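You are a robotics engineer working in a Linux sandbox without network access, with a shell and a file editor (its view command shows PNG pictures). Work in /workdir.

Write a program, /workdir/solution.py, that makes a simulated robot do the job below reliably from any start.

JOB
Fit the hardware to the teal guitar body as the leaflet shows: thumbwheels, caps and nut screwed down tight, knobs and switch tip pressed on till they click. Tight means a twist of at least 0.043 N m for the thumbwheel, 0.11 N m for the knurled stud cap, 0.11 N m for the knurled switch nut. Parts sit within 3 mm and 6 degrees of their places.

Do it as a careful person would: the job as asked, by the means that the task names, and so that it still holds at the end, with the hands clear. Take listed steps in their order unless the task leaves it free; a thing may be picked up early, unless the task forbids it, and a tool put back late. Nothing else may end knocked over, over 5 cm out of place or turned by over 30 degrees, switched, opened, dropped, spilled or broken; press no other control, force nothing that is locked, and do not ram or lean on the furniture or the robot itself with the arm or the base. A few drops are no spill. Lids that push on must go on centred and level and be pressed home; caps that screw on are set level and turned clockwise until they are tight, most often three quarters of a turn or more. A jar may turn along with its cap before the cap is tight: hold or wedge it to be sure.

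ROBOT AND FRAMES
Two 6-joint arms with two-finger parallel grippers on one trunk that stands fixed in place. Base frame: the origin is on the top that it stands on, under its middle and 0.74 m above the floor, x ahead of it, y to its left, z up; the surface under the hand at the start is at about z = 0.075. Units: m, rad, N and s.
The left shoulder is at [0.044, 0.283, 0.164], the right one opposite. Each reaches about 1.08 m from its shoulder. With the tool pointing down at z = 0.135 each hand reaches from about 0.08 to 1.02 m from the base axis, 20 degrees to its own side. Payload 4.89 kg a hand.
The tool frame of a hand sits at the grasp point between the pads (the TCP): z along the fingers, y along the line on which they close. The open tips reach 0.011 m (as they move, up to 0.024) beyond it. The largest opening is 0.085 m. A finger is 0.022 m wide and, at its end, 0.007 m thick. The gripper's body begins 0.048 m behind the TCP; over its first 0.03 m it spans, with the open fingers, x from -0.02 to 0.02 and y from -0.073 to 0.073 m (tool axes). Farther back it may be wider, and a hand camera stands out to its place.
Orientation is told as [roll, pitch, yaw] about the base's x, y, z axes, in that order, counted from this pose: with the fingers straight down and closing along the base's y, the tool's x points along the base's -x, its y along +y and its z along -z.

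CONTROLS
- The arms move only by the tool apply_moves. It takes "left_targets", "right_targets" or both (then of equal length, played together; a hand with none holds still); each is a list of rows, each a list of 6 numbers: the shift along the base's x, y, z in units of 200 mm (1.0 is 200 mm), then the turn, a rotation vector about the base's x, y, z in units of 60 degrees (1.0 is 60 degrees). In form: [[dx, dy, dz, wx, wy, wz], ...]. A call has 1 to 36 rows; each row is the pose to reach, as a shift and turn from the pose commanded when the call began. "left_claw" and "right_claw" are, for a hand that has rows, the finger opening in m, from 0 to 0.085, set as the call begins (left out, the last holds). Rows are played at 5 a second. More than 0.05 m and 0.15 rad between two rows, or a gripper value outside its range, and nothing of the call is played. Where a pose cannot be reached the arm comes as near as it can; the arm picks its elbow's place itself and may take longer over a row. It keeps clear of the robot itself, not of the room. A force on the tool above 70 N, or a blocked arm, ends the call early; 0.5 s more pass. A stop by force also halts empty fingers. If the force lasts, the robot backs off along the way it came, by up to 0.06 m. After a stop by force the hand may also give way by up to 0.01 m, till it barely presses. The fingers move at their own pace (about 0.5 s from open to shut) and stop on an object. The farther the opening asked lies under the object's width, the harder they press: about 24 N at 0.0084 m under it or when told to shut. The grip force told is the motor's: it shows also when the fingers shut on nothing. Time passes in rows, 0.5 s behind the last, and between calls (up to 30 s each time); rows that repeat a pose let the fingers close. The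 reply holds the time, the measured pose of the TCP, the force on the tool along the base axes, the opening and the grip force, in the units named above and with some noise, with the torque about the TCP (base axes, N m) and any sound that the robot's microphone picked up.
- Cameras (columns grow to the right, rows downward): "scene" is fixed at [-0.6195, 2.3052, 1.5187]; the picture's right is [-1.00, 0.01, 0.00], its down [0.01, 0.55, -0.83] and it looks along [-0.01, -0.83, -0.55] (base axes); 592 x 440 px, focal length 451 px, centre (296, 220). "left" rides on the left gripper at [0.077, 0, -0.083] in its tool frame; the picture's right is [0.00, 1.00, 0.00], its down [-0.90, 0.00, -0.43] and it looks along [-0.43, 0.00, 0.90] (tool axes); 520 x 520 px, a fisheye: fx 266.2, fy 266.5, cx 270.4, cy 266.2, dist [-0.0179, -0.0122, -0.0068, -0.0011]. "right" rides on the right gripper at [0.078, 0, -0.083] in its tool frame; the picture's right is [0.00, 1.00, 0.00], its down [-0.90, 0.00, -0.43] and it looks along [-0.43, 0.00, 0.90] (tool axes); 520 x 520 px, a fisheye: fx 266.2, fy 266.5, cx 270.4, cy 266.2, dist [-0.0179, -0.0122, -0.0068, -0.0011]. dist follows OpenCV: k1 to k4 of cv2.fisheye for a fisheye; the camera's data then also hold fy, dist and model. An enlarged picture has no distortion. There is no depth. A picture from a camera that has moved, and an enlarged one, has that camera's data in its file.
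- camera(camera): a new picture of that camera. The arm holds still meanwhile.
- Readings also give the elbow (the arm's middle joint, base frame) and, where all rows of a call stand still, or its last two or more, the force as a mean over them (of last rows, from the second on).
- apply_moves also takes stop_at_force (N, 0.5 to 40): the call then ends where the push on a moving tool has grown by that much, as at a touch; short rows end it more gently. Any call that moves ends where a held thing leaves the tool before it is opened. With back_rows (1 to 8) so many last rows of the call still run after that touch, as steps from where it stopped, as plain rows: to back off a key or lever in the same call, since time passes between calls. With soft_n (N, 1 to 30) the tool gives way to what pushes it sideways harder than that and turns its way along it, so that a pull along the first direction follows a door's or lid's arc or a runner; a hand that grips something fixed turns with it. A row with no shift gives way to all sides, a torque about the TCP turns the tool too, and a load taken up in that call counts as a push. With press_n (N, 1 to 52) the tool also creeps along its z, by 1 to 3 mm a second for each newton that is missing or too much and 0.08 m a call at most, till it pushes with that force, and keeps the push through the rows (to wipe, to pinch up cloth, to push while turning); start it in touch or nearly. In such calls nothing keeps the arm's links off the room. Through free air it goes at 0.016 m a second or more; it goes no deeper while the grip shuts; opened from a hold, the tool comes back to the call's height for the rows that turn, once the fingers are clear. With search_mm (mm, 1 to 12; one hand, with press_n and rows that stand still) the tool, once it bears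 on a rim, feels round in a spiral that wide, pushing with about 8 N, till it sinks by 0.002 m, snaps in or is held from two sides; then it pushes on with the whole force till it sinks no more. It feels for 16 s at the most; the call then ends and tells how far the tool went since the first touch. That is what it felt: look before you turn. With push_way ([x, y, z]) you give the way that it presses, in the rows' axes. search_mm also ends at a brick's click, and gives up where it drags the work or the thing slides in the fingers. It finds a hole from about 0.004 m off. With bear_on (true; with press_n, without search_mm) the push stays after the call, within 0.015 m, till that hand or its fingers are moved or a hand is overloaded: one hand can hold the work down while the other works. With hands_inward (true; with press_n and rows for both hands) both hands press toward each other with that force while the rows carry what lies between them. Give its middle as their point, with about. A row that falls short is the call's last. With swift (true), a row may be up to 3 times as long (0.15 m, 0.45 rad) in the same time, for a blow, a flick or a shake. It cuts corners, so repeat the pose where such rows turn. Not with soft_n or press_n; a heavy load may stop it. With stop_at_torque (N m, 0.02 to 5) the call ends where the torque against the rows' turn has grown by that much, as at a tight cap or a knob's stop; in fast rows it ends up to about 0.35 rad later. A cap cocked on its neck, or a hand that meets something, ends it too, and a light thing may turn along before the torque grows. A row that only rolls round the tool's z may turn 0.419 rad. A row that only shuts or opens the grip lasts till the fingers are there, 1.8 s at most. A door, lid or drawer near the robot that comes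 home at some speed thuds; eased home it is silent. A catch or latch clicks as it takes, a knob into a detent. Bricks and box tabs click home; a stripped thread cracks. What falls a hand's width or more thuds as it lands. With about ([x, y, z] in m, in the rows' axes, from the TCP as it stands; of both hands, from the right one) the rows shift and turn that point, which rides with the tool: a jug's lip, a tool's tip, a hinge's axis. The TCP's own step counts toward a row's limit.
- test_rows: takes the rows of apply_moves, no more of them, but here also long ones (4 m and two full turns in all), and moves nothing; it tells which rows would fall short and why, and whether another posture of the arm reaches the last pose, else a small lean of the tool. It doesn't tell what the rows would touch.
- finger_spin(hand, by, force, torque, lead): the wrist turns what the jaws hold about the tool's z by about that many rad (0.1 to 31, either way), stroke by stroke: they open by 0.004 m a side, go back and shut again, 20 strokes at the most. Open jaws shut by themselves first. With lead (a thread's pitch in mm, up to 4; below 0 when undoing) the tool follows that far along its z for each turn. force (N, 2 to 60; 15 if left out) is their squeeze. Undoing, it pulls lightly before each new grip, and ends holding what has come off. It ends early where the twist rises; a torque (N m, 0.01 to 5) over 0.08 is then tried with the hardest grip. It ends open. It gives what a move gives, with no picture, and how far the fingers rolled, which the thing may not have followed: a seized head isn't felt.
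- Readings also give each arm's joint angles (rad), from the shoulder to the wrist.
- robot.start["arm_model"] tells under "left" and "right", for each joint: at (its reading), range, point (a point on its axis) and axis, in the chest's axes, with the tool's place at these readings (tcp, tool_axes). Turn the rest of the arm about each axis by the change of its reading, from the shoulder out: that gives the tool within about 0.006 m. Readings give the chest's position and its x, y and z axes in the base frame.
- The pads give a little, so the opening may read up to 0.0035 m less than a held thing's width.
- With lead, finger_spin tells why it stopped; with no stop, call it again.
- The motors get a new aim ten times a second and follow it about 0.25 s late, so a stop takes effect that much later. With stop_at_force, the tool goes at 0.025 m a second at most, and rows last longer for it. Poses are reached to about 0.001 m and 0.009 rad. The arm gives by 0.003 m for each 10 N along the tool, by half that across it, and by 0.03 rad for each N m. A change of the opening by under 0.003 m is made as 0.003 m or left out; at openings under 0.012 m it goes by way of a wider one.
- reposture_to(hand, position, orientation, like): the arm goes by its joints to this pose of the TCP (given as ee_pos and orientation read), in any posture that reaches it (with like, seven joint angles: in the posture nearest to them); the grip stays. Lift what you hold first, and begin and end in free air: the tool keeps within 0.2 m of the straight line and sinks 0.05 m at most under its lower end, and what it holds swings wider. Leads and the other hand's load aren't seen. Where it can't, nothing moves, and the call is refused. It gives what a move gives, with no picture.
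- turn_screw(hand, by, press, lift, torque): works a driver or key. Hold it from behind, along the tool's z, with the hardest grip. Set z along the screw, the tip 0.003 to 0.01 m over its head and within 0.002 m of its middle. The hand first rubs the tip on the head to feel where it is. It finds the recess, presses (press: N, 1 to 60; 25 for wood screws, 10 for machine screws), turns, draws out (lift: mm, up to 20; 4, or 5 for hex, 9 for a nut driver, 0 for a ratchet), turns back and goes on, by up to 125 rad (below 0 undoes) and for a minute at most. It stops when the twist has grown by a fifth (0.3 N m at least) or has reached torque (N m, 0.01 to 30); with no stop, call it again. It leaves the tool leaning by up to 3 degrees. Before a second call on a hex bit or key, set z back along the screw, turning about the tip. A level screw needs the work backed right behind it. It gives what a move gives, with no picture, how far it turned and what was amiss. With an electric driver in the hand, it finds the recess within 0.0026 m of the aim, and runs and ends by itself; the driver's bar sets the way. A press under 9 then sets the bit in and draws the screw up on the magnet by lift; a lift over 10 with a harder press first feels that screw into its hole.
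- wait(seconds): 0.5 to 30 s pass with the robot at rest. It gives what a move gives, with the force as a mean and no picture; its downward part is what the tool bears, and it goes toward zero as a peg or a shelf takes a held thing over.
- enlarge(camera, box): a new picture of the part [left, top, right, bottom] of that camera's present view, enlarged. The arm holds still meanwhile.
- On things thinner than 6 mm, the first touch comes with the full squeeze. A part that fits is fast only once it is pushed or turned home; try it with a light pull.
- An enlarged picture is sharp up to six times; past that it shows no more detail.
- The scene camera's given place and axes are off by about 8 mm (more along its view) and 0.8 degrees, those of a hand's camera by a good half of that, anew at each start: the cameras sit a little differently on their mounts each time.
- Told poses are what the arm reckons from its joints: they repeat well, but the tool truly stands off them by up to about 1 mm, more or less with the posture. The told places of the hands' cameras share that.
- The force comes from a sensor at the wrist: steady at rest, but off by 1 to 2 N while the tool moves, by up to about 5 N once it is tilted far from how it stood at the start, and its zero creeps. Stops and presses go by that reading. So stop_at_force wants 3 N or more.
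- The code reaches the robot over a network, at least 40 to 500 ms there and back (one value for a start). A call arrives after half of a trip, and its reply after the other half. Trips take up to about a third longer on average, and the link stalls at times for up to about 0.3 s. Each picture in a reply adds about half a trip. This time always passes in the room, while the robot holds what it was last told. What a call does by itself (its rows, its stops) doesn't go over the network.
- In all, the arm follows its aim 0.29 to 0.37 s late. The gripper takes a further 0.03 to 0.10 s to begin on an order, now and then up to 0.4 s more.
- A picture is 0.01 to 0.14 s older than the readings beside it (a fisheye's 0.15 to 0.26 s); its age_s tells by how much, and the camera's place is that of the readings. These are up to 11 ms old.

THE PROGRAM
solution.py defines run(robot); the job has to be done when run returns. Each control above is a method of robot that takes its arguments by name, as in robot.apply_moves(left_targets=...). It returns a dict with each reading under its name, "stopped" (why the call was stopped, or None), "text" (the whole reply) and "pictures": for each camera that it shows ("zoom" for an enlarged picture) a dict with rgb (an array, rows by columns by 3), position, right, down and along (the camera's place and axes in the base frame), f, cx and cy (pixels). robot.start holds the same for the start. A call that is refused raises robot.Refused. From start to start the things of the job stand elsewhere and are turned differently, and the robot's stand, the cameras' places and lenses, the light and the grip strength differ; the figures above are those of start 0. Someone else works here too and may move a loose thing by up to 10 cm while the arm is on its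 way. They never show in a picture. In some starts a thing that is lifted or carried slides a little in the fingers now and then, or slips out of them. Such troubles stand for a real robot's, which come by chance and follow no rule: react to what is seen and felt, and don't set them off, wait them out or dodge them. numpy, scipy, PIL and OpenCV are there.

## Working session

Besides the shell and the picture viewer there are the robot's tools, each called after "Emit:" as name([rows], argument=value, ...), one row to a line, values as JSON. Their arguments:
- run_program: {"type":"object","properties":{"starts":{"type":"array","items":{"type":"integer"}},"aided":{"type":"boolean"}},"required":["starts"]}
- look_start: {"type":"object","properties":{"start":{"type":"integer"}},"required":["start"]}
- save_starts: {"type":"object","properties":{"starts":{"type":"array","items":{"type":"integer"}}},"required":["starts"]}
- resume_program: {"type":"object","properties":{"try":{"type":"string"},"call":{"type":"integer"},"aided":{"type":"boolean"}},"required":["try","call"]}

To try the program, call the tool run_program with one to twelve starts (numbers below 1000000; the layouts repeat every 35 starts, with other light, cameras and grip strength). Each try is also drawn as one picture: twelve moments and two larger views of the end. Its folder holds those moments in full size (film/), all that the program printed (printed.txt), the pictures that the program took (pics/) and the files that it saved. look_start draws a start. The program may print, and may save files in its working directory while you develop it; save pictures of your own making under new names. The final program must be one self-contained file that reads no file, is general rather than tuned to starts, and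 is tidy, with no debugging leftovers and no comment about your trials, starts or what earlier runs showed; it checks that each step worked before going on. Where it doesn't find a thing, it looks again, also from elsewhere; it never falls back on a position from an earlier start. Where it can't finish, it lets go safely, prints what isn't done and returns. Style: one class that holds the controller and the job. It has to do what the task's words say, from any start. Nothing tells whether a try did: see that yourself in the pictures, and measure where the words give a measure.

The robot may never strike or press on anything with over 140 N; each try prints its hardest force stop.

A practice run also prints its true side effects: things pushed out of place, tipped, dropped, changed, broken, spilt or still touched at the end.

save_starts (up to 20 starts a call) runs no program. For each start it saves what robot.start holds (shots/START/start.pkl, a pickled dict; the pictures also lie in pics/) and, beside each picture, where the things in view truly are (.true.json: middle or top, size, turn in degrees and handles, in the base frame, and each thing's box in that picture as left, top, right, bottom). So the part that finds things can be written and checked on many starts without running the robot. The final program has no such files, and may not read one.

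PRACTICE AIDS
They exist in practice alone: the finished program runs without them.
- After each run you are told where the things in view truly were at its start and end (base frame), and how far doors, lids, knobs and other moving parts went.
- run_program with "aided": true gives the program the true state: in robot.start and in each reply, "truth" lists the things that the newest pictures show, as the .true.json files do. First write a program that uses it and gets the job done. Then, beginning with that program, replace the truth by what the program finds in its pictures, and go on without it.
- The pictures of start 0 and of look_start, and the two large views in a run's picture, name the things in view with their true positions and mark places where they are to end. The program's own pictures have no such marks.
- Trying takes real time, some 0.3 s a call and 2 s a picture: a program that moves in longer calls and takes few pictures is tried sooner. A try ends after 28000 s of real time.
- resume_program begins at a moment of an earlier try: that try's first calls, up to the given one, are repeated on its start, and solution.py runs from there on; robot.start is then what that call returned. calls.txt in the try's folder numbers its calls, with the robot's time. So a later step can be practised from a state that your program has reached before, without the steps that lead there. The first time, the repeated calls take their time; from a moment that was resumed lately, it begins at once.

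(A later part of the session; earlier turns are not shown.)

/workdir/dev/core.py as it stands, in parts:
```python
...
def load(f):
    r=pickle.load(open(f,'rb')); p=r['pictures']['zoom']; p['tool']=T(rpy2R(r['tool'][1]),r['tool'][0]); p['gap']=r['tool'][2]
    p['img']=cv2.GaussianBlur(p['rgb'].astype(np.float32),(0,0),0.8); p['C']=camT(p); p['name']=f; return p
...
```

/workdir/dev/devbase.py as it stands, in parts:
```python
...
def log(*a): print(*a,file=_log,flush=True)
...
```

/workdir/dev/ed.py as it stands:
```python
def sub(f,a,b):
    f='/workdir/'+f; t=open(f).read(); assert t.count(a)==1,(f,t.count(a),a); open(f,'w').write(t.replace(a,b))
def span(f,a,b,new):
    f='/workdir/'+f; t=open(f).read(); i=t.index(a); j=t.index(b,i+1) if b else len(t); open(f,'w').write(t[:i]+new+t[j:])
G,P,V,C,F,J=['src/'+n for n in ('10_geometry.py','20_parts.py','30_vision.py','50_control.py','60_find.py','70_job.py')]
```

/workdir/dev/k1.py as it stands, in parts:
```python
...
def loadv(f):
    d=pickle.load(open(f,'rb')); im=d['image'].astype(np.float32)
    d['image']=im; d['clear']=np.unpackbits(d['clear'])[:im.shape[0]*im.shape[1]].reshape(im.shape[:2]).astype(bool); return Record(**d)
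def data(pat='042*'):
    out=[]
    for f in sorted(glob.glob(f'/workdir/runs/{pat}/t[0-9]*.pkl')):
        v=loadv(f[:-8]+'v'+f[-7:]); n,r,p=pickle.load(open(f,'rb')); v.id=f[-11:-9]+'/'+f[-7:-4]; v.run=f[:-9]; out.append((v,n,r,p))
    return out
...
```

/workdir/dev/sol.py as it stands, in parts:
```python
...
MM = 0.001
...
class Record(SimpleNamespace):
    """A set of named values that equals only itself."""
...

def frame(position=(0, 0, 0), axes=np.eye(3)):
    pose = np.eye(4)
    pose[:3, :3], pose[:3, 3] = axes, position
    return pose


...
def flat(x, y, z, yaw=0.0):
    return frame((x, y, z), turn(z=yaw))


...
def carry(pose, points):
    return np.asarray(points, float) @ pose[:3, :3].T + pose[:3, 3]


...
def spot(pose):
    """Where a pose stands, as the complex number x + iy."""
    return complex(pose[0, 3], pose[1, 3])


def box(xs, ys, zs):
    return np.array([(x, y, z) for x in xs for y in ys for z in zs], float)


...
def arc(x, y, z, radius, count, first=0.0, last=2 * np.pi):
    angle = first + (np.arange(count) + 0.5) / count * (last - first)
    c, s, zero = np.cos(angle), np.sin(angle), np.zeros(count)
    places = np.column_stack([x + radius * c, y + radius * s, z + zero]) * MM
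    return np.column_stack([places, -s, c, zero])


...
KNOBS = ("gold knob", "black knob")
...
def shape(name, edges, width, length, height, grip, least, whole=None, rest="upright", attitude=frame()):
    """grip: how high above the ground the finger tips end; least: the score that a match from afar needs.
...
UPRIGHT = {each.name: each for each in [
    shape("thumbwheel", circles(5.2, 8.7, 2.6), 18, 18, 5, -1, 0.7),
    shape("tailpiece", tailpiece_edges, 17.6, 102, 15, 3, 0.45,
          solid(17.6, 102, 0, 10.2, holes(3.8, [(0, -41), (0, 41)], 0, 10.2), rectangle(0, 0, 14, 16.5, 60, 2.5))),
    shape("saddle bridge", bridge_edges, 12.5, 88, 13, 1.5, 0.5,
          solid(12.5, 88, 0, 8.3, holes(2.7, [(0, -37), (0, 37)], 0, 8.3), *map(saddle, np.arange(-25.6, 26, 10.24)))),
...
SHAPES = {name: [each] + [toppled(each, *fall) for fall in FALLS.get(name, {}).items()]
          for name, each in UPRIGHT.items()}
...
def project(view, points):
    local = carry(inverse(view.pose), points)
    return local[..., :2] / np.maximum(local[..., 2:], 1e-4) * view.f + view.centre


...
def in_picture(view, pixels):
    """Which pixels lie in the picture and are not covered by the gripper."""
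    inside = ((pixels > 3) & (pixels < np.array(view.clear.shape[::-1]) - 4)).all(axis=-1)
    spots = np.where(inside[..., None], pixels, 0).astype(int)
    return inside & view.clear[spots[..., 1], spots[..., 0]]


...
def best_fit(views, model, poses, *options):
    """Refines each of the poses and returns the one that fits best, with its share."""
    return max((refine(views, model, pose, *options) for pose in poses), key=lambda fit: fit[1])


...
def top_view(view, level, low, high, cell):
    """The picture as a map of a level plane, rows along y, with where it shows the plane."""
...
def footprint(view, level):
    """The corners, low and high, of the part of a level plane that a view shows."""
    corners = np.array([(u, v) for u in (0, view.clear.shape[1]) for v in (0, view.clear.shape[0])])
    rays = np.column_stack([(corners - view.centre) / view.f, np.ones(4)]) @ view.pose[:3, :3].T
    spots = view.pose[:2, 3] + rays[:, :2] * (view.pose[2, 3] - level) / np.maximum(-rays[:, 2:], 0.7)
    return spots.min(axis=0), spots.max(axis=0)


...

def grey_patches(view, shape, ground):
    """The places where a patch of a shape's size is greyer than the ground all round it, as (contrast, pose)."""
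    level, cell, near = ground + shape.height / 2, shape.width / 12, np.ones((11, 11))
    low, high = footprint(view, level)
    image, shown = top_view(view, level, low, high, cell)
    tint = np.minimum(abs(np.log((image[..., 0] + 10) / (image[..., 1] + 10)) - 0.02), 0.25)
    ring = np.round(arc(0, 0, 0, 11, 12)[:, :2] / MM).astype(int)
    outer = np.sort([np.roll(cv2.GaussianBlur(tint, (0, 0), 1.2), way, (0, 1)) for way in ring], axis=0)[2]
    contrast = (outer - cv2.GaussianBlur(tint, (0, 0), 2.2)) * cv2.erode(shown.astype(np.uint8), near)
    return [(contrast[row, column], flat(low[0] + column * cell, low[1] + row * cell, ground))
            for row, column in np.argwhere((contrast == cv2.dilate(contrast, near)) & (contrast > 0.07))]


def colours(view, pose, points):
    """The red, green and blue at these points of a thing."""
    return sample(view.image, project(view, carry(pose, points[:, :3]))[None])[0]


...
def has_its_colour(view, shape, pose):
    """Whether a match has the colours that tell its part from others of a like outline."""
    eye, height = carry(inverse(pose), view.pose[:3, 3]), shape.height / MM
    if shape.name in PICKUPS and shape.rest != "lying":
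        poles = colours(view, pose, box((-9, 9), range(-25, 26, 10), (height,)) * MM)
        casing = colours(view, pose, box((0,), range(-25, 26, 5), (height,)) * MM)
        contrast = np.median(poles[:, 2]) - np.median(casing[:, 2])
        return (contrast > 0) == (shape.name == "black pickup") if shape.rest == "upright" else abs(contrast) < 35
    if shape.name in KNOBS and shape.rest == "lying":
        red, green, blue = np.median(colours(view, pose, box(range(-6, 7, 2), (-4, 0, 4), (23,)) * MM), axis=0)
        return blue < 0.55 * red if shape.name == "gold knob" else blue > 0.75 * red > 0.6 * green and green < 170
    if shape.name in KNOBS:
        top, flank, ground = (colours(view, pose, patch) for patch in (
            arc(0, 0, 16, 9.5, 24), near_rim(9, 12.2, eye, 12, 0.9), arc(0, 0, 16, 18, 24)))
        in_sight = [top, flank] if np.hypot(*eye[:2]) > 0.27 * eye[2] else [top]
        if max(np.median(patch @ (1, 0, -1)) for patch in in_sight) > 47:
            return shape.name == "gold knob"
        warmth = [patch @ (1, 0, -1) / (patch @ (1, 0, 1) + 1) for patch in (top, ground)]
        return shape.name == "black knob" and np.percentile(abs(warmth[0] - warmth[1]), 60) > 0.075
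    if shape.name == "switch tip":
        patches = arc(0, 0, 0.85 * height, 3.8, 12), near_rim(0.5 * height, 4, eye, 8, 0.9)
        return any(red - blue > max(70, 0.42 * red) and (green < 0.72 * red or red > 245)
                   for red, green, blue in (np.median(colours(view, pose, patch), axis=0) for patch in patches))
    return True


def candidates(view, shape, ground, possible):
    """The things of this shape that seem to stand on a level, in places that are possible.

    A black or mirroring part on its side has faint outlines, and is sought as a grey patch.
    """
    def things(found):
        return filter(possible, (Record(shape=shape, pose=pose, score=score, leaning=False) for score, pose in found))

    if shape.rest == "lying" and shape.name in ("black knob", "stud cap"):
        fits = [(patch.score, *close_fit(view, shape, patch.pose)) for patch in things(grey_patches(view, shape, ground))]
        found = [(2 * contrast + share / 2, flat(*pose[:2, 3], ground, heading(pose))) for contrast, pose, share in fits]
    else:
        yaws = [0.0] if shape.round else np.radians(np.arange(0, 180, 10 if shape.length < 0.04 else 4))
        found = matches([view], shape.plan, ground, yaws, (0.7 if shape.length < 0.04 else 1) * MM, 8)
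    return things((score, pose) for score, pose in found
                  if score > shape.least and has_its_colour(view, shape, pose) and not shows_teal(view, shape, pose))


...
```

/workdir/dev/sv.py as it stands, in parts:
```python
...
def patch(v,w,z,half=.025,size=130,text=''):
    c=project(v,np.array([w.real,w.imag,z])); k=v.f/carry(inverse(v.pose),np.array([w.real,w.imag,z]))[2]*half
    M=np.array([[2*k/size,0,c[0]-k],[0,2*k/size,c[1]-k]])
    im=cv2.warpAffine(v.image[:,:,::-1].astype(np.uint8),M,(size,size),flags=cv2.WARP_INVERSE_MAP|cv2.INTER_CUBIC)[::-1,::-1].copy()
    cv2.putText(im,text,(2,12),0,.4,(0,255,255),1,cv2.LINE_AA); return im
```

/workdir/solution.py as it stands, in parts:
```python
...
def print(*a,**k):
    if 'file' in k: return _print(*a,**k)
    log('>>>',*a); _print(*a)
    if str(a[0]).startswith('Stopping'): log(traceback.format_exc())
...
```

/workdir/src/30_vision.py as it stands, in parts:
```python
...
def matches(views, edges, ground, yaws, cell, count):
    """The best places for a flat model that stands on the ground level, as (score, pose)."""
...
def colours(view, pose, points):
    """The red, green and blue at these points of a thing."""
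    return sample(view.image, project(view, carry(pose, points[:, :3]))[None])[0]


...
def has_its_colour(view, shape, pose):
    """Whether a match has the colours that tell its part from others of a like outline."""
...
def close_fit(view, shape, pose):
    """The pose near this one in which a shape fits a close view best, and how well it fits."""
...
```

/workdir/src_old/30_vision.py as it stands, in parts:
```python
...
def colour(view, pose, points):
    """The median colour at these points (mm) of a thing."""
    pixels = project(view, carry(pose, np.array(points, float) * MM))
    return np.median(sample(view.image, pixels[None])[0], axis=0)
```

Emit:
run_program(starts=[29,30,27,28], aided=true)

```text
start 29: the program ran to its end; ended at 373 s after 218 calls; force stops 0; side effects: none; picture: runs/043_start29/film.png
truly, at the start (base frame, m): black pickup middle [0.507, 0.492, 0.013], turned -43.0 degrees; pickup ring middle [0.451, 0.317, 0.004], turned -98.0 degrees; silver pickup middle [0.55, 0.374, 0.013], turned 22.0 degrees; pickup ring middle [0.346, 0.411, 0.004], turned -173.0 degrees; saddle bridge middle [0.25, 0.305, 0.007], turned -104.0 degrees; tailpiece middle [0.217, 0.134, 0.008], turned 151.0 degrees; round switch plate middle [0.415, -0.221, 0.018], turned -104.0 degrees; thumbwheel middle [0.474, -0.236, 0.02], turned -104.0 degrees; knurled stud cap middle [0.264, -0.123, 0.006], turned 99.0 degrees; thumbwheel middle [0.459, -0.294, 0.02], turned -104.0 degrees; knurled stud cap middle [0.243, -0.208, 0.006], turned -73.0 degrees; knurled switch nut middle [0.4, -0.279, 0.02], turned -104.0 degrees; switch tip middle [0.561, -0.256, 0.005], turned 92.0 degrees; gold control knob middle [0.162, -0.197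, 0.008], turned -5.0 degrees; gold control knob middle [0.58, -0.335, 0.008], turned 157.0 degrees; black control knob middle [0.169, 0.05, 0.008], turned 142.0 degrees
truly, at the end (base frame, m): black pickup middle [0.507, 0.492, 0.013], turned -43.0 degrees; pickup ring middle [0.451, 0.317, 0.004], turned -98.0 degrees; silver pickup middle [0.55, 0.374, 0.013], turned 22.0 degrees; pickup ring middle [0.346, 0.411, 0.004], turned -173.0 degrees; saddle bridge middle [0.25, 0.305, 0.007], turned -104.0 degrees; tailpiece middle [0.217, 0.134, 0.008], turned 151.0 degrees; round switch plate middle [0.415, -0.221, 0.018], turned -104.0 degrees; thumbwheel middle [0.474, -0.236, 0.02], turned -104.0 degrees; knurled stud cap middle [0.306, -0.154, 0.006], turned 113.0 degrees; thumbwheel middle [0.459, -0.294, 0.02], turned -104.0 degrees; knurled stud cap middle [0.243, -0.208, 0.006], turned -73.0 degrees; knurled switch nut middle [0.4, -0.279, 0.02], turned -104.0 degrees; switch tip middle [0.561, -0.256, 0.005], turned 92.0 degrees; gold control knob middle [0.231, -0.129, 0.013], turned -88.0 degrees; gold control knob middle [0.531, -0.305, 0.008], turned -173.0 degrees; black control knob middle [0.169, 0.05, 0.008], turned 142.0 degrees

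start 30: the program ran to its end; ended at 472 s after 252 calls; force stops 0; side effects: none; picture: runs/043_start30/film.png
truly, at the start (base frame, m): black pickup middle [0.492, 0.439, 0.013], turned 147.0 degrees; pickup ring middle [0.38, 0.436, 0.004], turned -90.0 degrees; silver pickup middle [0.281, 0.406, 0.013], turned -103.0 degrees; pickup ring middle [0.47, 0.563, 0.004], turned -180.0 degrees; saddle bridge middle [0.227, 0.491, 0.007], turned 145.0 degrees; tailpiece middle [0.104, 0.186, 0.008], turned -46.0 degrees; round switch plate middle [0.373, -0.149, 0.018], turned -82.0 degrees; thumbwheel middle [0.432, -0.14, 0.02], turned -82.0 degrees; knurled stud cap middle [0.542, -0.231, 0.006], turned -60.0 degrees; thumbwheel middle [0.44, -0.2, 0.02], turned -82.0 degrees; knurled stud cap middle [0.196, 0.123, 0.006], turned -14.0 degrees; knurled switch nut middle [0.381, -0.208, 0.02], turned -82.0 degrees; switch tip middle [0.199, 0.086, 0.005], turned -32.0 degrees; gold control knob middle [0.257, -0.154, 0.008], turned 59.0 degrees; gold control knob middle [0.26, -0.234, 0.008], turned 30.0 degrees; black control knob middle [0.089, -0.029, 0.008], turned -172.0 degrees
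truly, at the end (base frame, m): black pickup middle [0.492, 0.439, 0.013], turned 147.0 degrees; pickup ring middle [0.38, 0.436, 0.004], turned -90.0 degrees; silver pickup middle [0.281, 0.406, 0.013], turned -103.0 degrees; pickup ring middle [0.47, 0.563, 0.004], turned -180.0 degrees; saddle bridge middle [0.227, 0.491, 0.007], turned 145.0 degrees; tailpiece middle [0.104, 0.186, 0.008], turned -46.0 degrees; round switch plate middle [0.373, -0.149, 0.018], turned -82.0 degrees; thumbwheel middle [0.432, -0.14, 0.02], turned -82.0 degrees; knurled stud cap middle [0.542, -0.231, 0.006], turned -60.0 degrees; thumbwheel middle [0.44, -0.2, 0.02], turned -82.0 degrees; knurled stud cap middle [0.196, 0.123, 0.006], turned -14.0 degrees; knurled switch nut middle [0.381, -0.208, 0.02], turned -82.0 degrees; switch tip middle [0.199, 0.086, 0.005], turned -32.0 degrees; gold control knob middle [0.255, -0.104, 0.008], turned 141.0 degrees; gold control knob middle [0.26, -0.234, 0.008], turned 30.0 degrees; black control knob middle [0.09, -0.151, 0.008], turned -99.0 degrees

start 27: the program ran to its end; ended at 452 s after 258 calls; force stops 0; side effects: none; picture: runs/043_start27/film.png
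truly, at the start (base frame, m): black pickup middle [0.556, 0.593, 0.013], turned 1.0 degrees; pickup ring middle [0.32, 0.491, 0.004], turned -147.0 degrees; silver pickup middle [0.416, 0.619, 0.013], turned 118.0 degrees; pickup ring middle [0.188, 0.39, 0.004], turned -22.0 degrees; saddle bridge middle [0.529, 0.5, 0.007], turned -91.0 degrees; tailpiece middle [0.212, 0.604, 0.008], turned -84.0 degrees; round switch plate middle [0.484, -0.072, 0.018], turned -95.0 degrees; thumbwheel middle [0.543, -0.077, 0.02], turned -95.0 degrees; knurled stud cap middle [0.199, -0.084, 0.006], turned 18.0 degrees; thumbwheel middle [0.538, -0.137, 0.02], turned -95.0 degrees; knurled switch nut middle [0.478, -0.131, 0.02], turned -95.0 degrees; switch tip middle [0.163, -0.009, 0.005], turned 58.0 degrees; gold control knob middle [0.338, -0.077, 0.008], turned -3.0 degrees; gold control knob middle [0.389, -0.145, 0.008], turned 124.0 degrees; black control knob middle [0.348, -0.222, 0.008], turned -47.0 degrees; black control knob middle [0.411, -0.088, 0.008], turned 43.0 degrees
truly, at the end (base frame, m): black pickup middle [0.556, 0.593, 0.013], turned 1.0 degrees; pickup ring middle [0.32, 0.491, 0.004], turned -147.0 degrees; silver pickup middle [0.416, 0.619, 0.013], turned 118.0 degrees; pickup ring middle [0.188, 0.39, 0.004], turned -22.0 degrees; saddle bridge middle [0.529, 0.5, 0.007], turned -91.0 degrees; tailpiece middle [0.212, 0.604, 0.008], turned -84.0 degrees; round switch plate middle [0.484, -0.072, 0.018], turned -95.0 degrees; thumbwheel middle [0.543, -0.077, 0.02], turned -95.0 degrees; knurled stud cap middle [0.304, -0.155, 0.006], turned 149.0 degrees; thumbwheel middle [0.538, -0.137, 0.02], turned -95.0 degrees; knurled stud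 cap middle [0.093, -0.159, 0.006], turned 111.0 degrees; knurled switch nut middle [0.478, -0.131, 0.02], turned -95.0 degrees; switch tip middle [0.163, -0.009, 0.005], turned 58.0 degrees; gold control knob middle [0.338, -0.077, 0.008], turned -3.0 degrees; gold control knob middle [0.389, -0.145, 0.008], turned 124.0 degrees; black control knob middle [0.348, -0.222, 0.008], turned -47.0 degrees

start 28: the program ran to its end; ended at 461 s after 251 calls; force stops 0; side effects: none; picture: runs/043_start28/film.png
truly, at the start (base frame, m): black pickup middle [0.212, 0.42, 0.013], turned 72.0 degrees; pickup ring middle [0.509, 0.319, 0.004], turned -96.0 degrees; silver pickup middle [0.595, 0.354, 0.013], turned 175.0 degrees; pickup ring middle [0.453, 0.405, 0.004], turned -68.0 degrees; saddle bridge middle [0.366, 0.37, 0.007], turned -171.0 degrees; tailpiece middle [0.548, 0.476, 0.008], turned 179.0 degrees; round switch plate middle [0.526, -0.238, 0.018], turned -104.0 degrees; thumbwheel middle [0.584, -0.252, 0.02], turned -104.0 degrees; knurled stud cap middle [0.188, -0.01, 0.006], turned 158.0 degrees; thumbwheel middle [0.57, -0.31, 0.02], turned -104.0 degrees; knurled stud cap middle [0.308, -0.195, 0.006], turned -37.0 degrees; knurled switch nut middle [0.512, -0.296, 0.02], turned -104.0 degrees; switch tip middle [0.41, -0.257, 0.005], turned -30.0 degrees; gold control knob middle [0.348, -0.288, 0.008], turned 44.0 degrees; gold control knob middle [0.185, -0.269, 0.008], turned 19.0 degrees; black control knob middle [0.402, -0.337, 0.008], turned -108.0 degrees
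truly, at the end (base frame, m): black pickup middle [0.212, 0.42, 0.013], turned 72.0 degrees; pickup ring middle [0.509, 0.319, 0.004], turned -96.0 degrees; silver pickup middle [0.595, 0.354, 0.013], turned 175.0 degrees; pickup ring middle [0.453, 0.405, 0.004], turned -68.0 degrees; saddle bridge middle [0.366, 0.37, 0.007], turned -171.0 degrees; tailpiece middle [0.548, 0.476, 0.008], turned 179.0 degrees; round switch plate middle [0.526, -0.238, 0.018], turned -104.0 degrees; thumbwheel middle [0.584, -0.252, 0.02], turned -104.0 degrees; knurled stud cap middle [0.23, -0.179, 0.006], turned 173.0 degrees; thumbwheel middle [0.57, -0.31, 0.02], turned -104.0 degrees; knurled stud cap middle [0.308, -0.195, 0.006], turned -37.0 degrees; knurled switch nut middle [0.512, -0.296, 0.02], turned -104.0 degrees; switch tip middle [0.41, -0.257, 0.005], turned -30.0 degrees; gold control knob middle [0.255, -0.079, 0.008], turned -142.0 degrees; gold control knob middle [0.185, -0.269, 0.008], turned 19.0 degrees; black control knob middle [0.402, -0.337, 0.008], turned -108.0 degrees
```

```bash
cd /workdir && cp dev/final_C.py solution.py; for s in 29 30 27 28; do echo == $s; awk '/===/{p=1} p' runs/043_start$s/log.txt | python3 -c "
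import sys,re
for l in sys.stdin:
    l=l.rstrip()
    if re.search('===|sight|PUT|TROUBLE|LOST|Error|FETCHED|NONE|Late',l): print(re.sub(r' +',' ',l)[:150])
    elif ';' in l and '[' in l and 'goal' not in l: print('   STOCK',[x for x in l.split(';') if 'cap' in x or 'knob' in x])
"; done; cat > dev/md.py <<'E'
import cv2,glob,pickle,numpy as np,sys
ims=[];S=180
for run in sys.argv[2:]:
  for f in sorted(glob.glob(f'/workdir/runs/{run}/v*.pkl')):
    d=pickle.load(open(f,'rb'))
    if not d['tag'].startswith(('data','sight')) or sys.argv[1] not in d['tag']: continue
    im=cv2.resize(d['image'][...,::-1],(S,S)); cv2.putText(im,run[-2:]+' '+f[-7:-4]+' '+d['tag'],(2,12),0,.36,(0,255,255),1); ims.append(im)
W=9
while len(ims)%W: ims.append(np.zeros_like(ims[0]))
cv2.imwrite('/workdir/pics/m.png',np.vstack([np.hstack(ims[i:i+W]) for i in range(0,len(ims),W)]))
E
python3 dev/md.py '' 043_start29 043_start30 043_start27 043_start28
```

```text
== 29
=== stud cap 1 64.0
 sight v17 stud cap upright True [ 263.6 -122.8 0. ] r[0. 0. 0.] d [1. 0.4] q ['1.00']
PUT stud cap lying [ 305. -204.2 0. ] r[ 0. 0. -146.]
PUT stud cap flipped [ 255. -129.2 0. ] r[ 0. 0. 94.]
   STOCK [' gold knob [ 578 -334    0] 0.95', ' gold knob [ 160 -196    0] 0.93', ' black knob [168  50   0] 0.84', ' black knob [ 175 -373    0] 0.78', ' stud cap [ 242 -207    0] 0.96', ' stud cap [ 254 -128    0] 0.89']
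 sight v23 stud cap flipped True [ 255.2 -129.2 0. ] r[ 0. 0. -0.] d [ 0.7 -0.6] q ['0.36', '0.53', '0.79']
 sight v24 stud cap flipped True [ 255.9 -129.2 0. ] r[0. 0. 0.] d [0.7 0. ] q ['0.36', '0.59', '0.84']
 sight v26 stud cap lying True [ 306.6 -202.7 0. ] r[ 0. 0. 36.3] d [1.6 1.5] q ['0.76', '0.76', '0.62']
 sight v28 stud cap upright True [ 255.9 -129.1 0. ] r[ 0. 0. -83.3] d [0.9 0.1] q ['1.00', '0.53', '0.78']
FETCHED upright 273.2 True
=== gold knob 0 288.1
 sight v32 gold knob upright True [ 161.3 -196.5 0. ] r[ 0. 0. -0.] d [ 0.8 -0.4] q ['0.94']
   STOCK []
PUT gold knob lying [ 230. -129.2 0. ] r[ 0. 0. 92.8]
   STOCK [' gold knob [ 578 -334    0] 0.95', ' black knob [168  50   0] 0.84', ' black knob [ 175 -373    0] 0.78', ' stud cap [ 304 -154    0] 0.98', ' stud cap [ 242 -208    0] 0.95']
 sight v36 gold knob upright True [ 578.7 -334.6 0. ] r[0. 0. 0.] d [ 0.2 -0.4] q ['0.99', '0.50', '0.77']
FETCHED upright 357.1 True
== 30
=== black knob 0 74.1
 sight v17 black knob upright True [ 89.3 -28.6 0. ] r[ 0. 0. -0.] d [0.8 0.2] q ['0.96']
PUT black knob lying [280. -79.1 0. ] r[ 0. 0. 90.1]
   STOCK [' gold knob [ 257 -154    0] 0.95', ' gold knob [ 260 -234    0] 0.93', ' black knob [  89 -151    0] 0.69', ' stud cap [195 122   0] 0.95', ' stud cap [ 540 -230    0] 0.90', ' black knob/lying [280 -80   0] 0.66']
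 sight v21 black knob lying True [279.9 -80.4 0. ] r[ 0. 0. 89.6] d [-0.3 -0. ] q ['0.38', '0.80', '0.31']
 sight v23 black knob lying True [ 300.6 -206. 0. ] r[ 0. 0. 29.6] d [-4.4 -1.9] q ['0.36', '0.84', '0.38']
 sight v24 black knob lying True [ 300.6 -206. 0. ] r[ 0. 0. 29.5] d [-0. -0.1] q ['0.37', '0.81', '0.35']
 sight v26 black knob upright True [280.5 -79.3 0. ] r[ 0. 0. -90.7] d [ 0.5 -0.3] q ['0.96', '0.47', '0.73']
FETCHED upright 247.0 True
=== gold knob 1 263.3
 sight v30 gold knob upright True [ 257.6 -154.6 0. ] r[ 0. 0. -0.] d [0.6 0.1] q ['0.94']
PUT gold knob lying [ 280. -104.1 0. ] r[ 0. 0. 95.8]
PUT gold knob flipped [ 255. -154.1 0. ] r[ 0. 0. 65.7]
   STOCK [' gold knob [ 260 -234    0] 0.94', ' black knob [354 -78   0] 0.83', ' black knob [  89 -151    0] 0.83', ' gold knob/flipped [ 256 -154    0] 0.88', ' stud cap [195 122   0] 0.95', ' stud cap [ 541 -230    0] 0.95']
 sight v36 gold knob flipped True [ 256. -154.1 0. ] r[ 0. 0. -0.] d [-0.1 0.6] q ['0.58', '0.47', '0.82']
 sight v38 gold knob lying True [ 280.9 -103.8 0. ] r[ 0. 0. -84.1] d [0.9 0.3] q ['0.42', '0.86', '0.52']
   STOCK []
 sight v40 gold knob upright True [ 256.1 -154.2 0. ] r[ 0. 0. -114.] d [ 1.1 -0.1] q ['1.00', '0.45', '0.68']
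FETCHED upright 456.2 True
== 27
=== stud cap 0 66.1
 sight v17 stud cap upright True [199.3 -84. 0. ] r[ 0. 0. -0.] d [0.5 0.3] q ['1.00']
PUT stud cap lying [280. -28.8 0. ] r[ 0. 0. 118.]
   STOCK [' gold knob [336 -76   0] 0.96', ' gold knob [ 388 -146    0] 0.94', ' black knob [ 347 -221    0] 0.87', ' black knob [410 -89   0] 0.68', ' stud cap [  92 -159    0] 0.91', ' stud cap [280 -31   0] 0.74']
 sight v21 stud cap lying True [281.6 -30.3 0. ] r[ 0. 0. 121.] d [1.3 0.7] q ['0.67', '0.83', '0.58']
 sight v22 stud cap lying True [281.4 -30. 0. ] r[ 0. 0. 120.1] d [-0.2 0.3] q ['0.79', '0.84', '0.52']
   STOCK []
 sight v24 stud cap lying True [ 279.8 -178.3 0. ] r[ 0. 0. 30.3] d [-0.2 0.5] q ['0.79', '0.88', '0.68']
 sight v26 stud cap upright True [ 254.6 -129.5 0. ] r[ 0. 0. -89.8] d [-0.4 -0.7] q ['1.00', '0.52', '0.75']
FETCHED upright 232.2 True
=== black knob 1 247.3
 sight v30 black knob upright True [410.6 -87.5 0. ] r[0. 0. 0.] d [0.2 2.1] q ['0.88']
PUT black knob lying [ 255. -103.8 0. ] r[ 0. 0. 93.1]
PUT black knob flipped [280. -28.8 0. ] r[ 0. 0. 92.9]
   STOCK [' gold knob [337 -76   0] 0.96', ' gold knob [ 389 -145    0] 0.95', ' black knob [ 347 -221    0] 0.87', ' black knob/flipped [279 -30   0] 0.86', ' stud cap [ 304 -154    0] 0.93', ' stud cap [  92 -160    0] 0.90']
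 sight v36 black knob flipped True [280.4 -30.3 0. ] r[ 0. 0. -0.] d [0.9 0.1] q ['0.54', '0.33', '0.81']
 sight v38 black knob lying True [ 278.1 -100.3 0. ] r[ 0. 0. -65.3] d [-1.9 3.4] q ['0.29', '0.94', '0.40']
 sight v39 black knob lying True [ 278.4 -100.2 0. ] r[ 0. 0. -65.5] d [0.4 0.1] q ['0.36', '0.84', '0.43']
 sight v41 black knob upright True [280. -29.3 0. ] r[ 0. 0. -65.8] d [-0. -0.5] q ['0.96', '0.42', '0.71']
FETCHED upright 437.1 True
== 28
=== stud cap 1 70.6
 sight v17 stud cap upright True [187.8 -10.2 0. ] r[0. 0. 0.] d [-0.4 0.1] q ['0.91']
PUT stud cap lying [ 230. -154. 0.] r[ 0. 0. 66.4]
PUT stud cap flipped [ 280. -129. 0.] r[ 0. 0. 96.]
   STOCK [' gold knob [ 348 -289    0] 0.94', ' gold knob [ 184 -270    0] 0.92', ' black knob [ 401 -337    0] 0.73', ' black knob [ 391 -199    0] 0.68', ' stud cap [ 307 -195    0] 0.97', ' stud cap [ 280 -129    0] 0.91']
 sight v23 stud cap flipped True [ 280.3 -129.5 0. ] r[ 0. 0. -0.] d [0.2 0.5] q ['0.36', '0.42', '0.81']
 sight v24 stud cap flipped True [ 280.4 -129.5 0. ] r[ 0. 0. -0.] d [ 0.1 -0.1] q ['0.36', '0.53', '0.76']
 sight v26 stud cap lying True [ 230.9 -179.2 0. ] r[ 0. 0. -114.] d [ 0.9 -0.1] q ['0.70', '0.94', '0.56']
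 sight v28 stud cap upright True [ 255.4 -128.7 0. ] r[ 0. 0. -84.1] d [0.4 0.3] q ['1.00', '0.55', '0.75']
FETCHED upright 276.9 True
=== gold knob 0 292.2
 sight v32 gold knob upright True [ 348.2 -288.4 0. ] r[ 0. 0. -0.] d [-0.2 0.7] q ['0.90']
PUT gold knob lying [ 455. -204. 0.] r[ 0. 0. 125.5]
   STOCK [' gold knob [ 184 -269    0] 0.93', ' black knob [ 401 -337    0] 0.77', ' black knob [ 391 -197    0] 0.74', ' stud cap [ 307 -194    0] 0.98', ' stud cap [ 229 -179    0] 0.96', ' gold knob/lying [ 456 -203    0] 0.79']
 sight v36 gold knob lying True [ 455.2 -204.4 0. ] r[ 0. 0. 125.9] d [-1.3 -0.6] q ['0.28', '0.86', '0.42']
 sight v38 gold knob lying True [ 329.3 -278.4 0. ] r[ 0. 0. 35.7] d [-0.7 0.6] q ['0.36', '0.94', '0.37']
 sight v40 gold knob upright True [ 280.6 -128.5 0. ] r[ 0. 0. -84.5] d [0.6 0.5] q ['0.99', '0.40', '0.77']
FETCHED upright 444.8 True
```

View /workdir/pics/m.png

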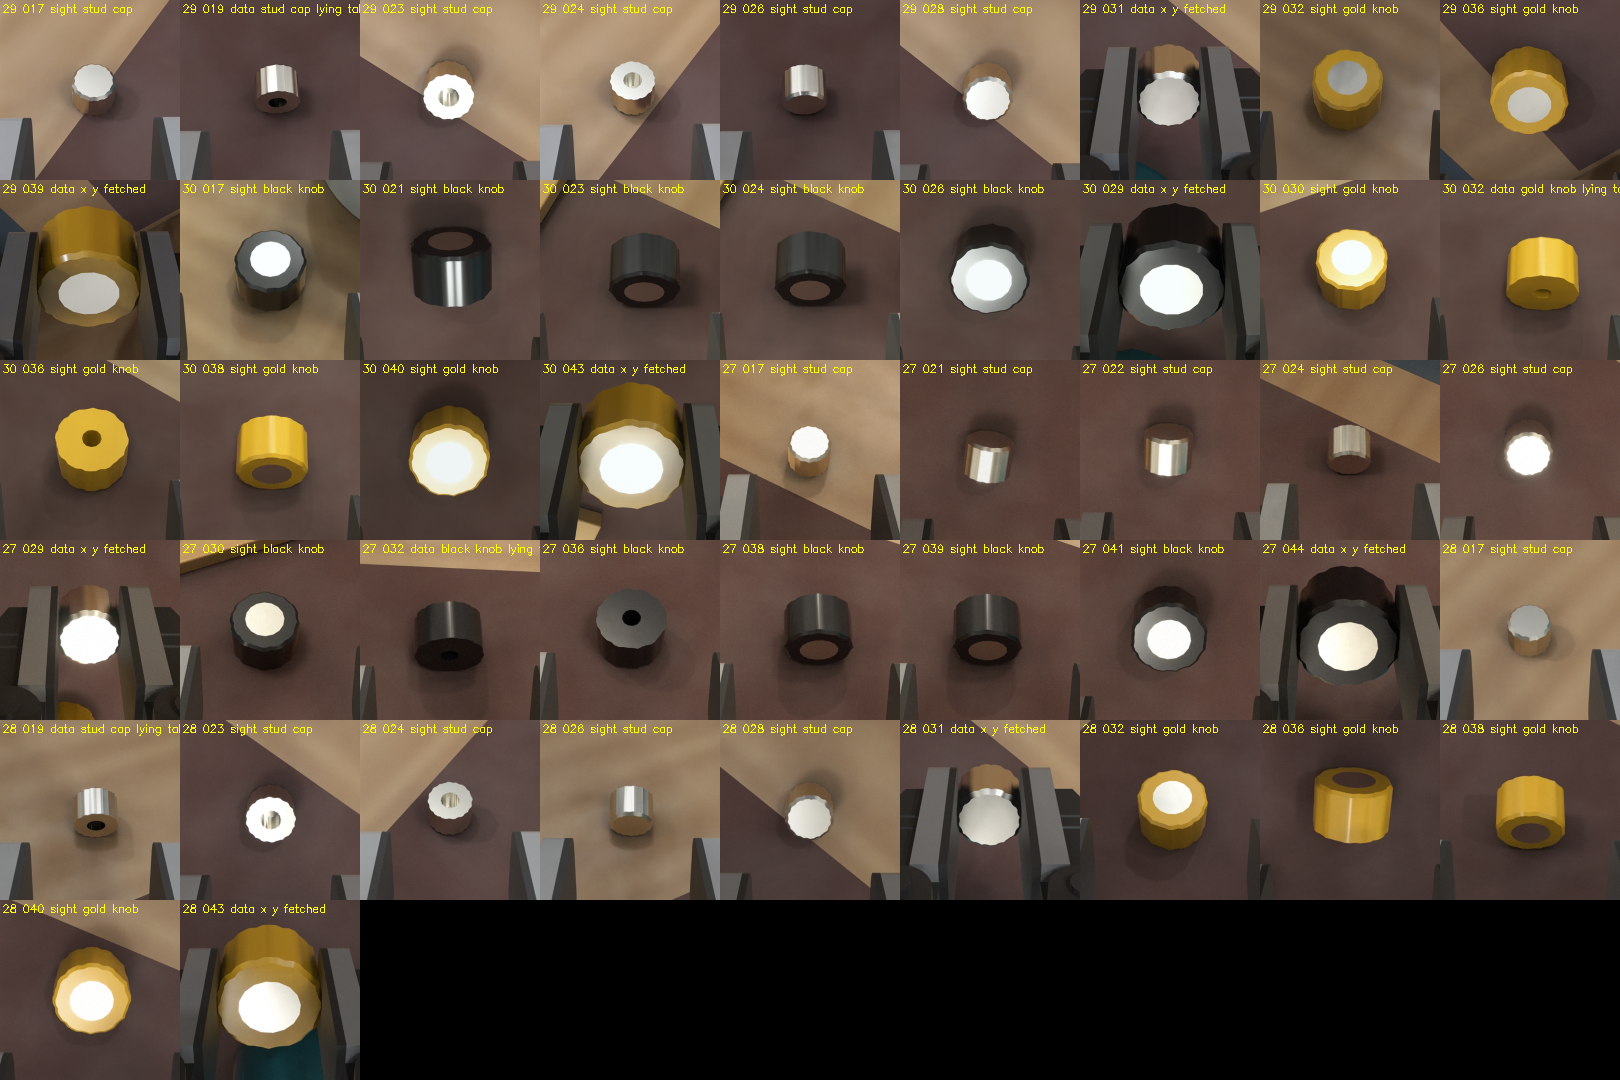

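```bash
cd /workdir/dev && cat > k4.py <<'E'
from k1 import *
import json
s=SHAPES['gold knob'][1]
def rep(v,w):
    m=matches([v],s.plan,0,np.radians(np.arange(0,180,10)),0.7*MM,8)
    for sc,p in m:
        col=np.median(colours(v,p,box(range(-6,7,2),(-4,0,4),(23,))*MM),axis=0)
        if abs(spot(p)-w)<0.015 or has_its_colour(v,s,p) and sc>0.5: print('  ',abs(spot(p)-w)<0.015,'%.2f'%sc,np.round(p[:2,3],3),col.astype(int),'%.2f'%(col[2]/col[0]),has_its_colour(v,s,p),'fit %.2f'%close_fit(v,s,p)[1])
ims=[]
for k in (34,35):
    v=loadv(f'/workdir/runs/043_start29/v0{k}.pkl'); print(k,v.tag); rep(v,0.231-0.129j); ims.append(v.image[...,::-1].astype(np.uint8))
for k in (818,830,909,897):
    f=f'/workdir/runs/041_start29/pics/{k}_zoom'; j=json.load(open(f+'.json')); im=cv2.imread(f+'.png')
    v=Record(image=cv2.GaussianBlur(im[...,::-1].astype(np.float32),(0,0),0.8),f=j['f'],centre=np.array([j['cx'],j['cy']]),pose=frame(j['position'],np.column_stack([j['right'],j['down'],j['along']])),clear=np.ones(im.shape[:2],bool))
    print(k); rep(v,0.523-0.185j)
cv2.imwrite('/workdir/pics/m.png',np.hstack([cv2.resize(i,(600,600)) for i in ims]))
E
python3 k4.py
```

```text
34 scan
   False 0.52 [ 0.474 -0.237] [214 173  75] 0.35 True fit 0.57
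35 scan
   True 0.65 [ 0.225 -0.129] [223 177  89] 0.40 True fit 1.00
   True 0.65 [ 0.241 -0.129] [117  86  28] 0.24 True fit 0.59
818
   True 0.77 [ 0.528 -0.186] [195 156  63] 0.32 True fit 0.97
   False 0.53 [ 0.55  -0.085] [201 153  87] 0.43 True fit 0.66
830
   True 0.64 [ 0.529 -0.185] [197 154  49] 0.25 True fit 0.98
909
   True 0.76 [ 0.528 -0.186] [217 171  75] 0.35 True fit 0.99
   False 0.56 [ 0.551 -0.089] [214 158  97] 0.46 True fit 0.70
897
```

View /workdir/pics/m.png

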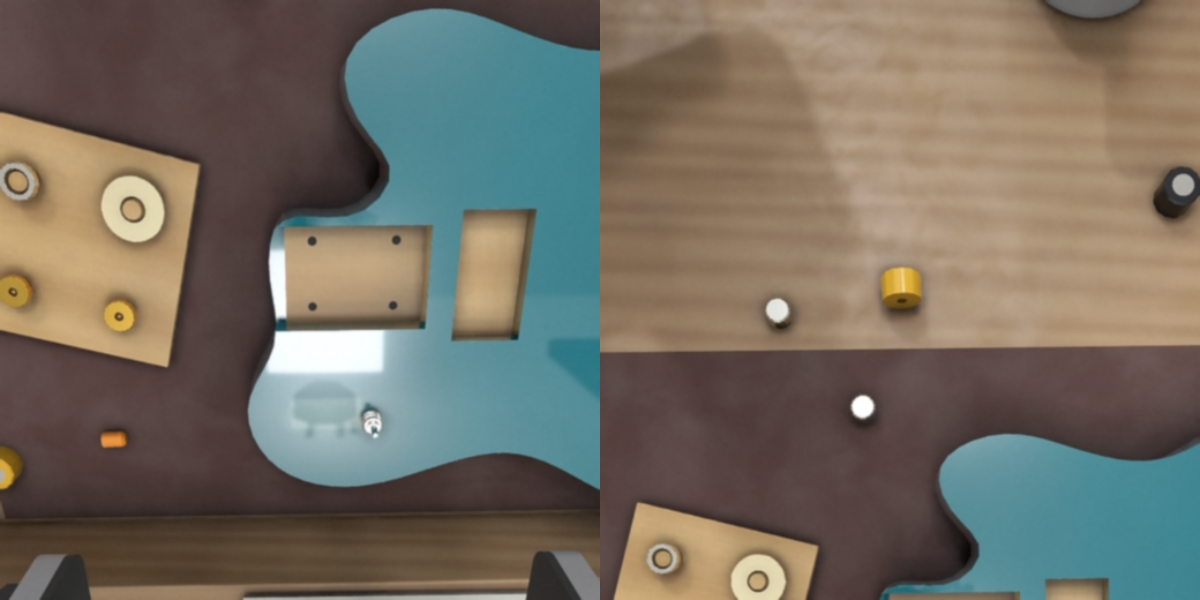

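```bash
cd /workdir/dev && grep -A1 "^stock v35" ../runs/043_start29/log.txt | cut -c1-900; python3 - <<'E'
from ed import *
span(V,'def grey_patches(','def colours(','''def patches(view, shape, ground):
    """The places where a patch of a shape's size is greyer or more golden than the ground all round it.

    Each is given as (contrast, pose).
    """
    level, cell, near = ground + shape.height / 2, shape.width / 12, np.ones((11, 11))
    low, high = footprint(view, level)
    image, shown = top_view(view, level, low, high, cell)
    red, green, blue = np.moveaxis(image + 10, 2, 0)
    if shape.name == "gold knob":
        tint = np.clip(blue / np.minimum(red, 1.3 * green), 0.35, 0.6)
    else:
        tint = np.minimum(abs(np.log(red / green) - 0.02), 0.25)
    ring = np.round(arc(0, 0, 0, 11, 12)[:, :2] / MM).astype(int)
    outer = np.sort([np.roll(cv2.GaussianBlur(tint, (0, 0), 1.2), way, (0, 1)) for way in ring], axis=0)[2]
    contrast = (outer - cv2.GaussianBlur(tint, (0, 0), 2.2)) * cv2.erode(shown.astype(np.uint8), near)
    return [(contrast[row, column], flat(low[0] + column * cell, low[1] + row * cell, ground))
            for row, column in np.argwhere((contrast == cv2.dilate(contrast, near)) & (contrast > 0.07))]


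''')
sub(V,'''    A black or mirroring part on its side has faint outlines, and is sought as a grey patch.''','''    A knob or cap on its side has faint and changing outlines, and is first sought as a patch of its colour.''')
sub(V,'''shape.name in ("black knob", "stud cap"):''','''shape.name in ("stud cap", *KNOBS):''')
sub(V,'''things(grey_patches(view, shape, ground))]''','''things(patches(view, shape, ground))]''')
sub(V,'''        patches = arc(0, 0, 0.85''','''        spots = arc(0, 0, 0.85''')
sub(V,'''axis=0) for patch in patches))''','''axis=0) for patch in spots))''')
sub(F,'''                                       key=lambda fit: fit[1])
            pose, leaning''','''                                       key=lambda fit: fit[1] - 0.08 * (fit[2] is UPRIGHT["stud cap"]))
            pose, leaning''')
E
cd .. && cat src/*.py > dev/sol.py && cd dev && cat > k5.py <<'E'
from k1 import *
import json
from multiprocessing import Pool
D=[(v,n,spot(p)) for v,n,r,p in data() if v.tag=='scan' and r=='lying' and 'gold' in n and in_picture(v,project(v,carry(p,UPRIGHT[n].hull))).all()]
v=loadv('/workdir/runs/043_start29/v035.pkl'); v.id='wood'; D.append((v,'gold knob',0.231-0.129j))
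for k in (818,830,909):
    f=f'/workdir/runs/041_start29/pics/{k}_zoom'; j=json.load(open(f+'.json')); im=cv2.imread(f+'.png')
    v=Record(id=k,image=cv2.GaussianBlur(im[...,::-1].astype(np.float32),(0,0),0.8),f=j['f'],centre=np.array([j['cx'],j['cy']]),pose=frame(j['position'],np.column_stack([j['right'],j['down'],j['along']])),clear=np.ones(im.shape[:2],bool))
    D.append((v,'gold knob',0.523-0.185j))
def ev(k):
    v,n,w=D[k]; s=SHAPES[n][1]; o=[]
    for c,p in patches(v,s,0):
        f,q=close_fit(v,s,p); o.append('%s%.2f/%.2f=%.2f'%('*' if abs(spot(p)-w)<0.016 else '',c,q,2*c+q/2))
    return v.id,*o
with Pool(2) as P:
    for r in P.map(ev,range(len(D))): print(*r)
E
python3 k5.py
```

```text
stock v35 shelf 0.6259220134293804 kit [ 0.29 -0.38] board [ 437.7 -257.6]
    tailpiece [216 133   0] 0.86; saddle bridge [248 304   0] 0.91; black pickup [507 491   0] 0.78; pickup ring [451 316   0] 0.86; pickup ring [345 410   0] 0.84; silver pickup [550 374   0] 0.72; gold knob [ 578 -334    0] 0.95; switch plate [ 415 -220   17] 0.94; black knob [168  50   0] 0.84; black knob [ 175 -373    0] 0.78; stud cap [ 304 -154    0] 0.98; stud cap [ 242 -208    0] 0.95; switch tip/lying [ 560 -256    0] 0.86; thumbwheel [ 457 -293   17] 0.94; switch nut [ 399 -278   17] 0.93; thumbwheel [ 473 -235   17] 0.90
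27/044 0.12/0.00=0.23 0.12/0.00=0.24 *0.22/0.98=0.93 0.15/0.00=0.31
27/045 0.18/0.00=0.36 *0.23/0.93=0.93 0.17/0.00=0.34
29/040 *0.24/0.97=0.97
29/043 *0.23/0.77=0.85
t3/040 0.15/0.00=0.29 0.12/0.00=0.24 *0.21/0.92=0.89
t3/041 0.13/0.00=0.26 *0.24/0.78=0.88
30/040 0.07/0.00=0.14 0.16/0.00=0.33 *0.22/0.98=0.94
30/041 0.21/0.00=0.43 *0.24/0.98=0.97 0.16/0.40=0.52
wood *0.22/1.00=0.94
818 *0.22/0.97=0.92 0.10/0.64=0.52
830 *0.24/0.98=0.97
909 *0.20/0.99=0.90 0.08/0.70=0.51
```

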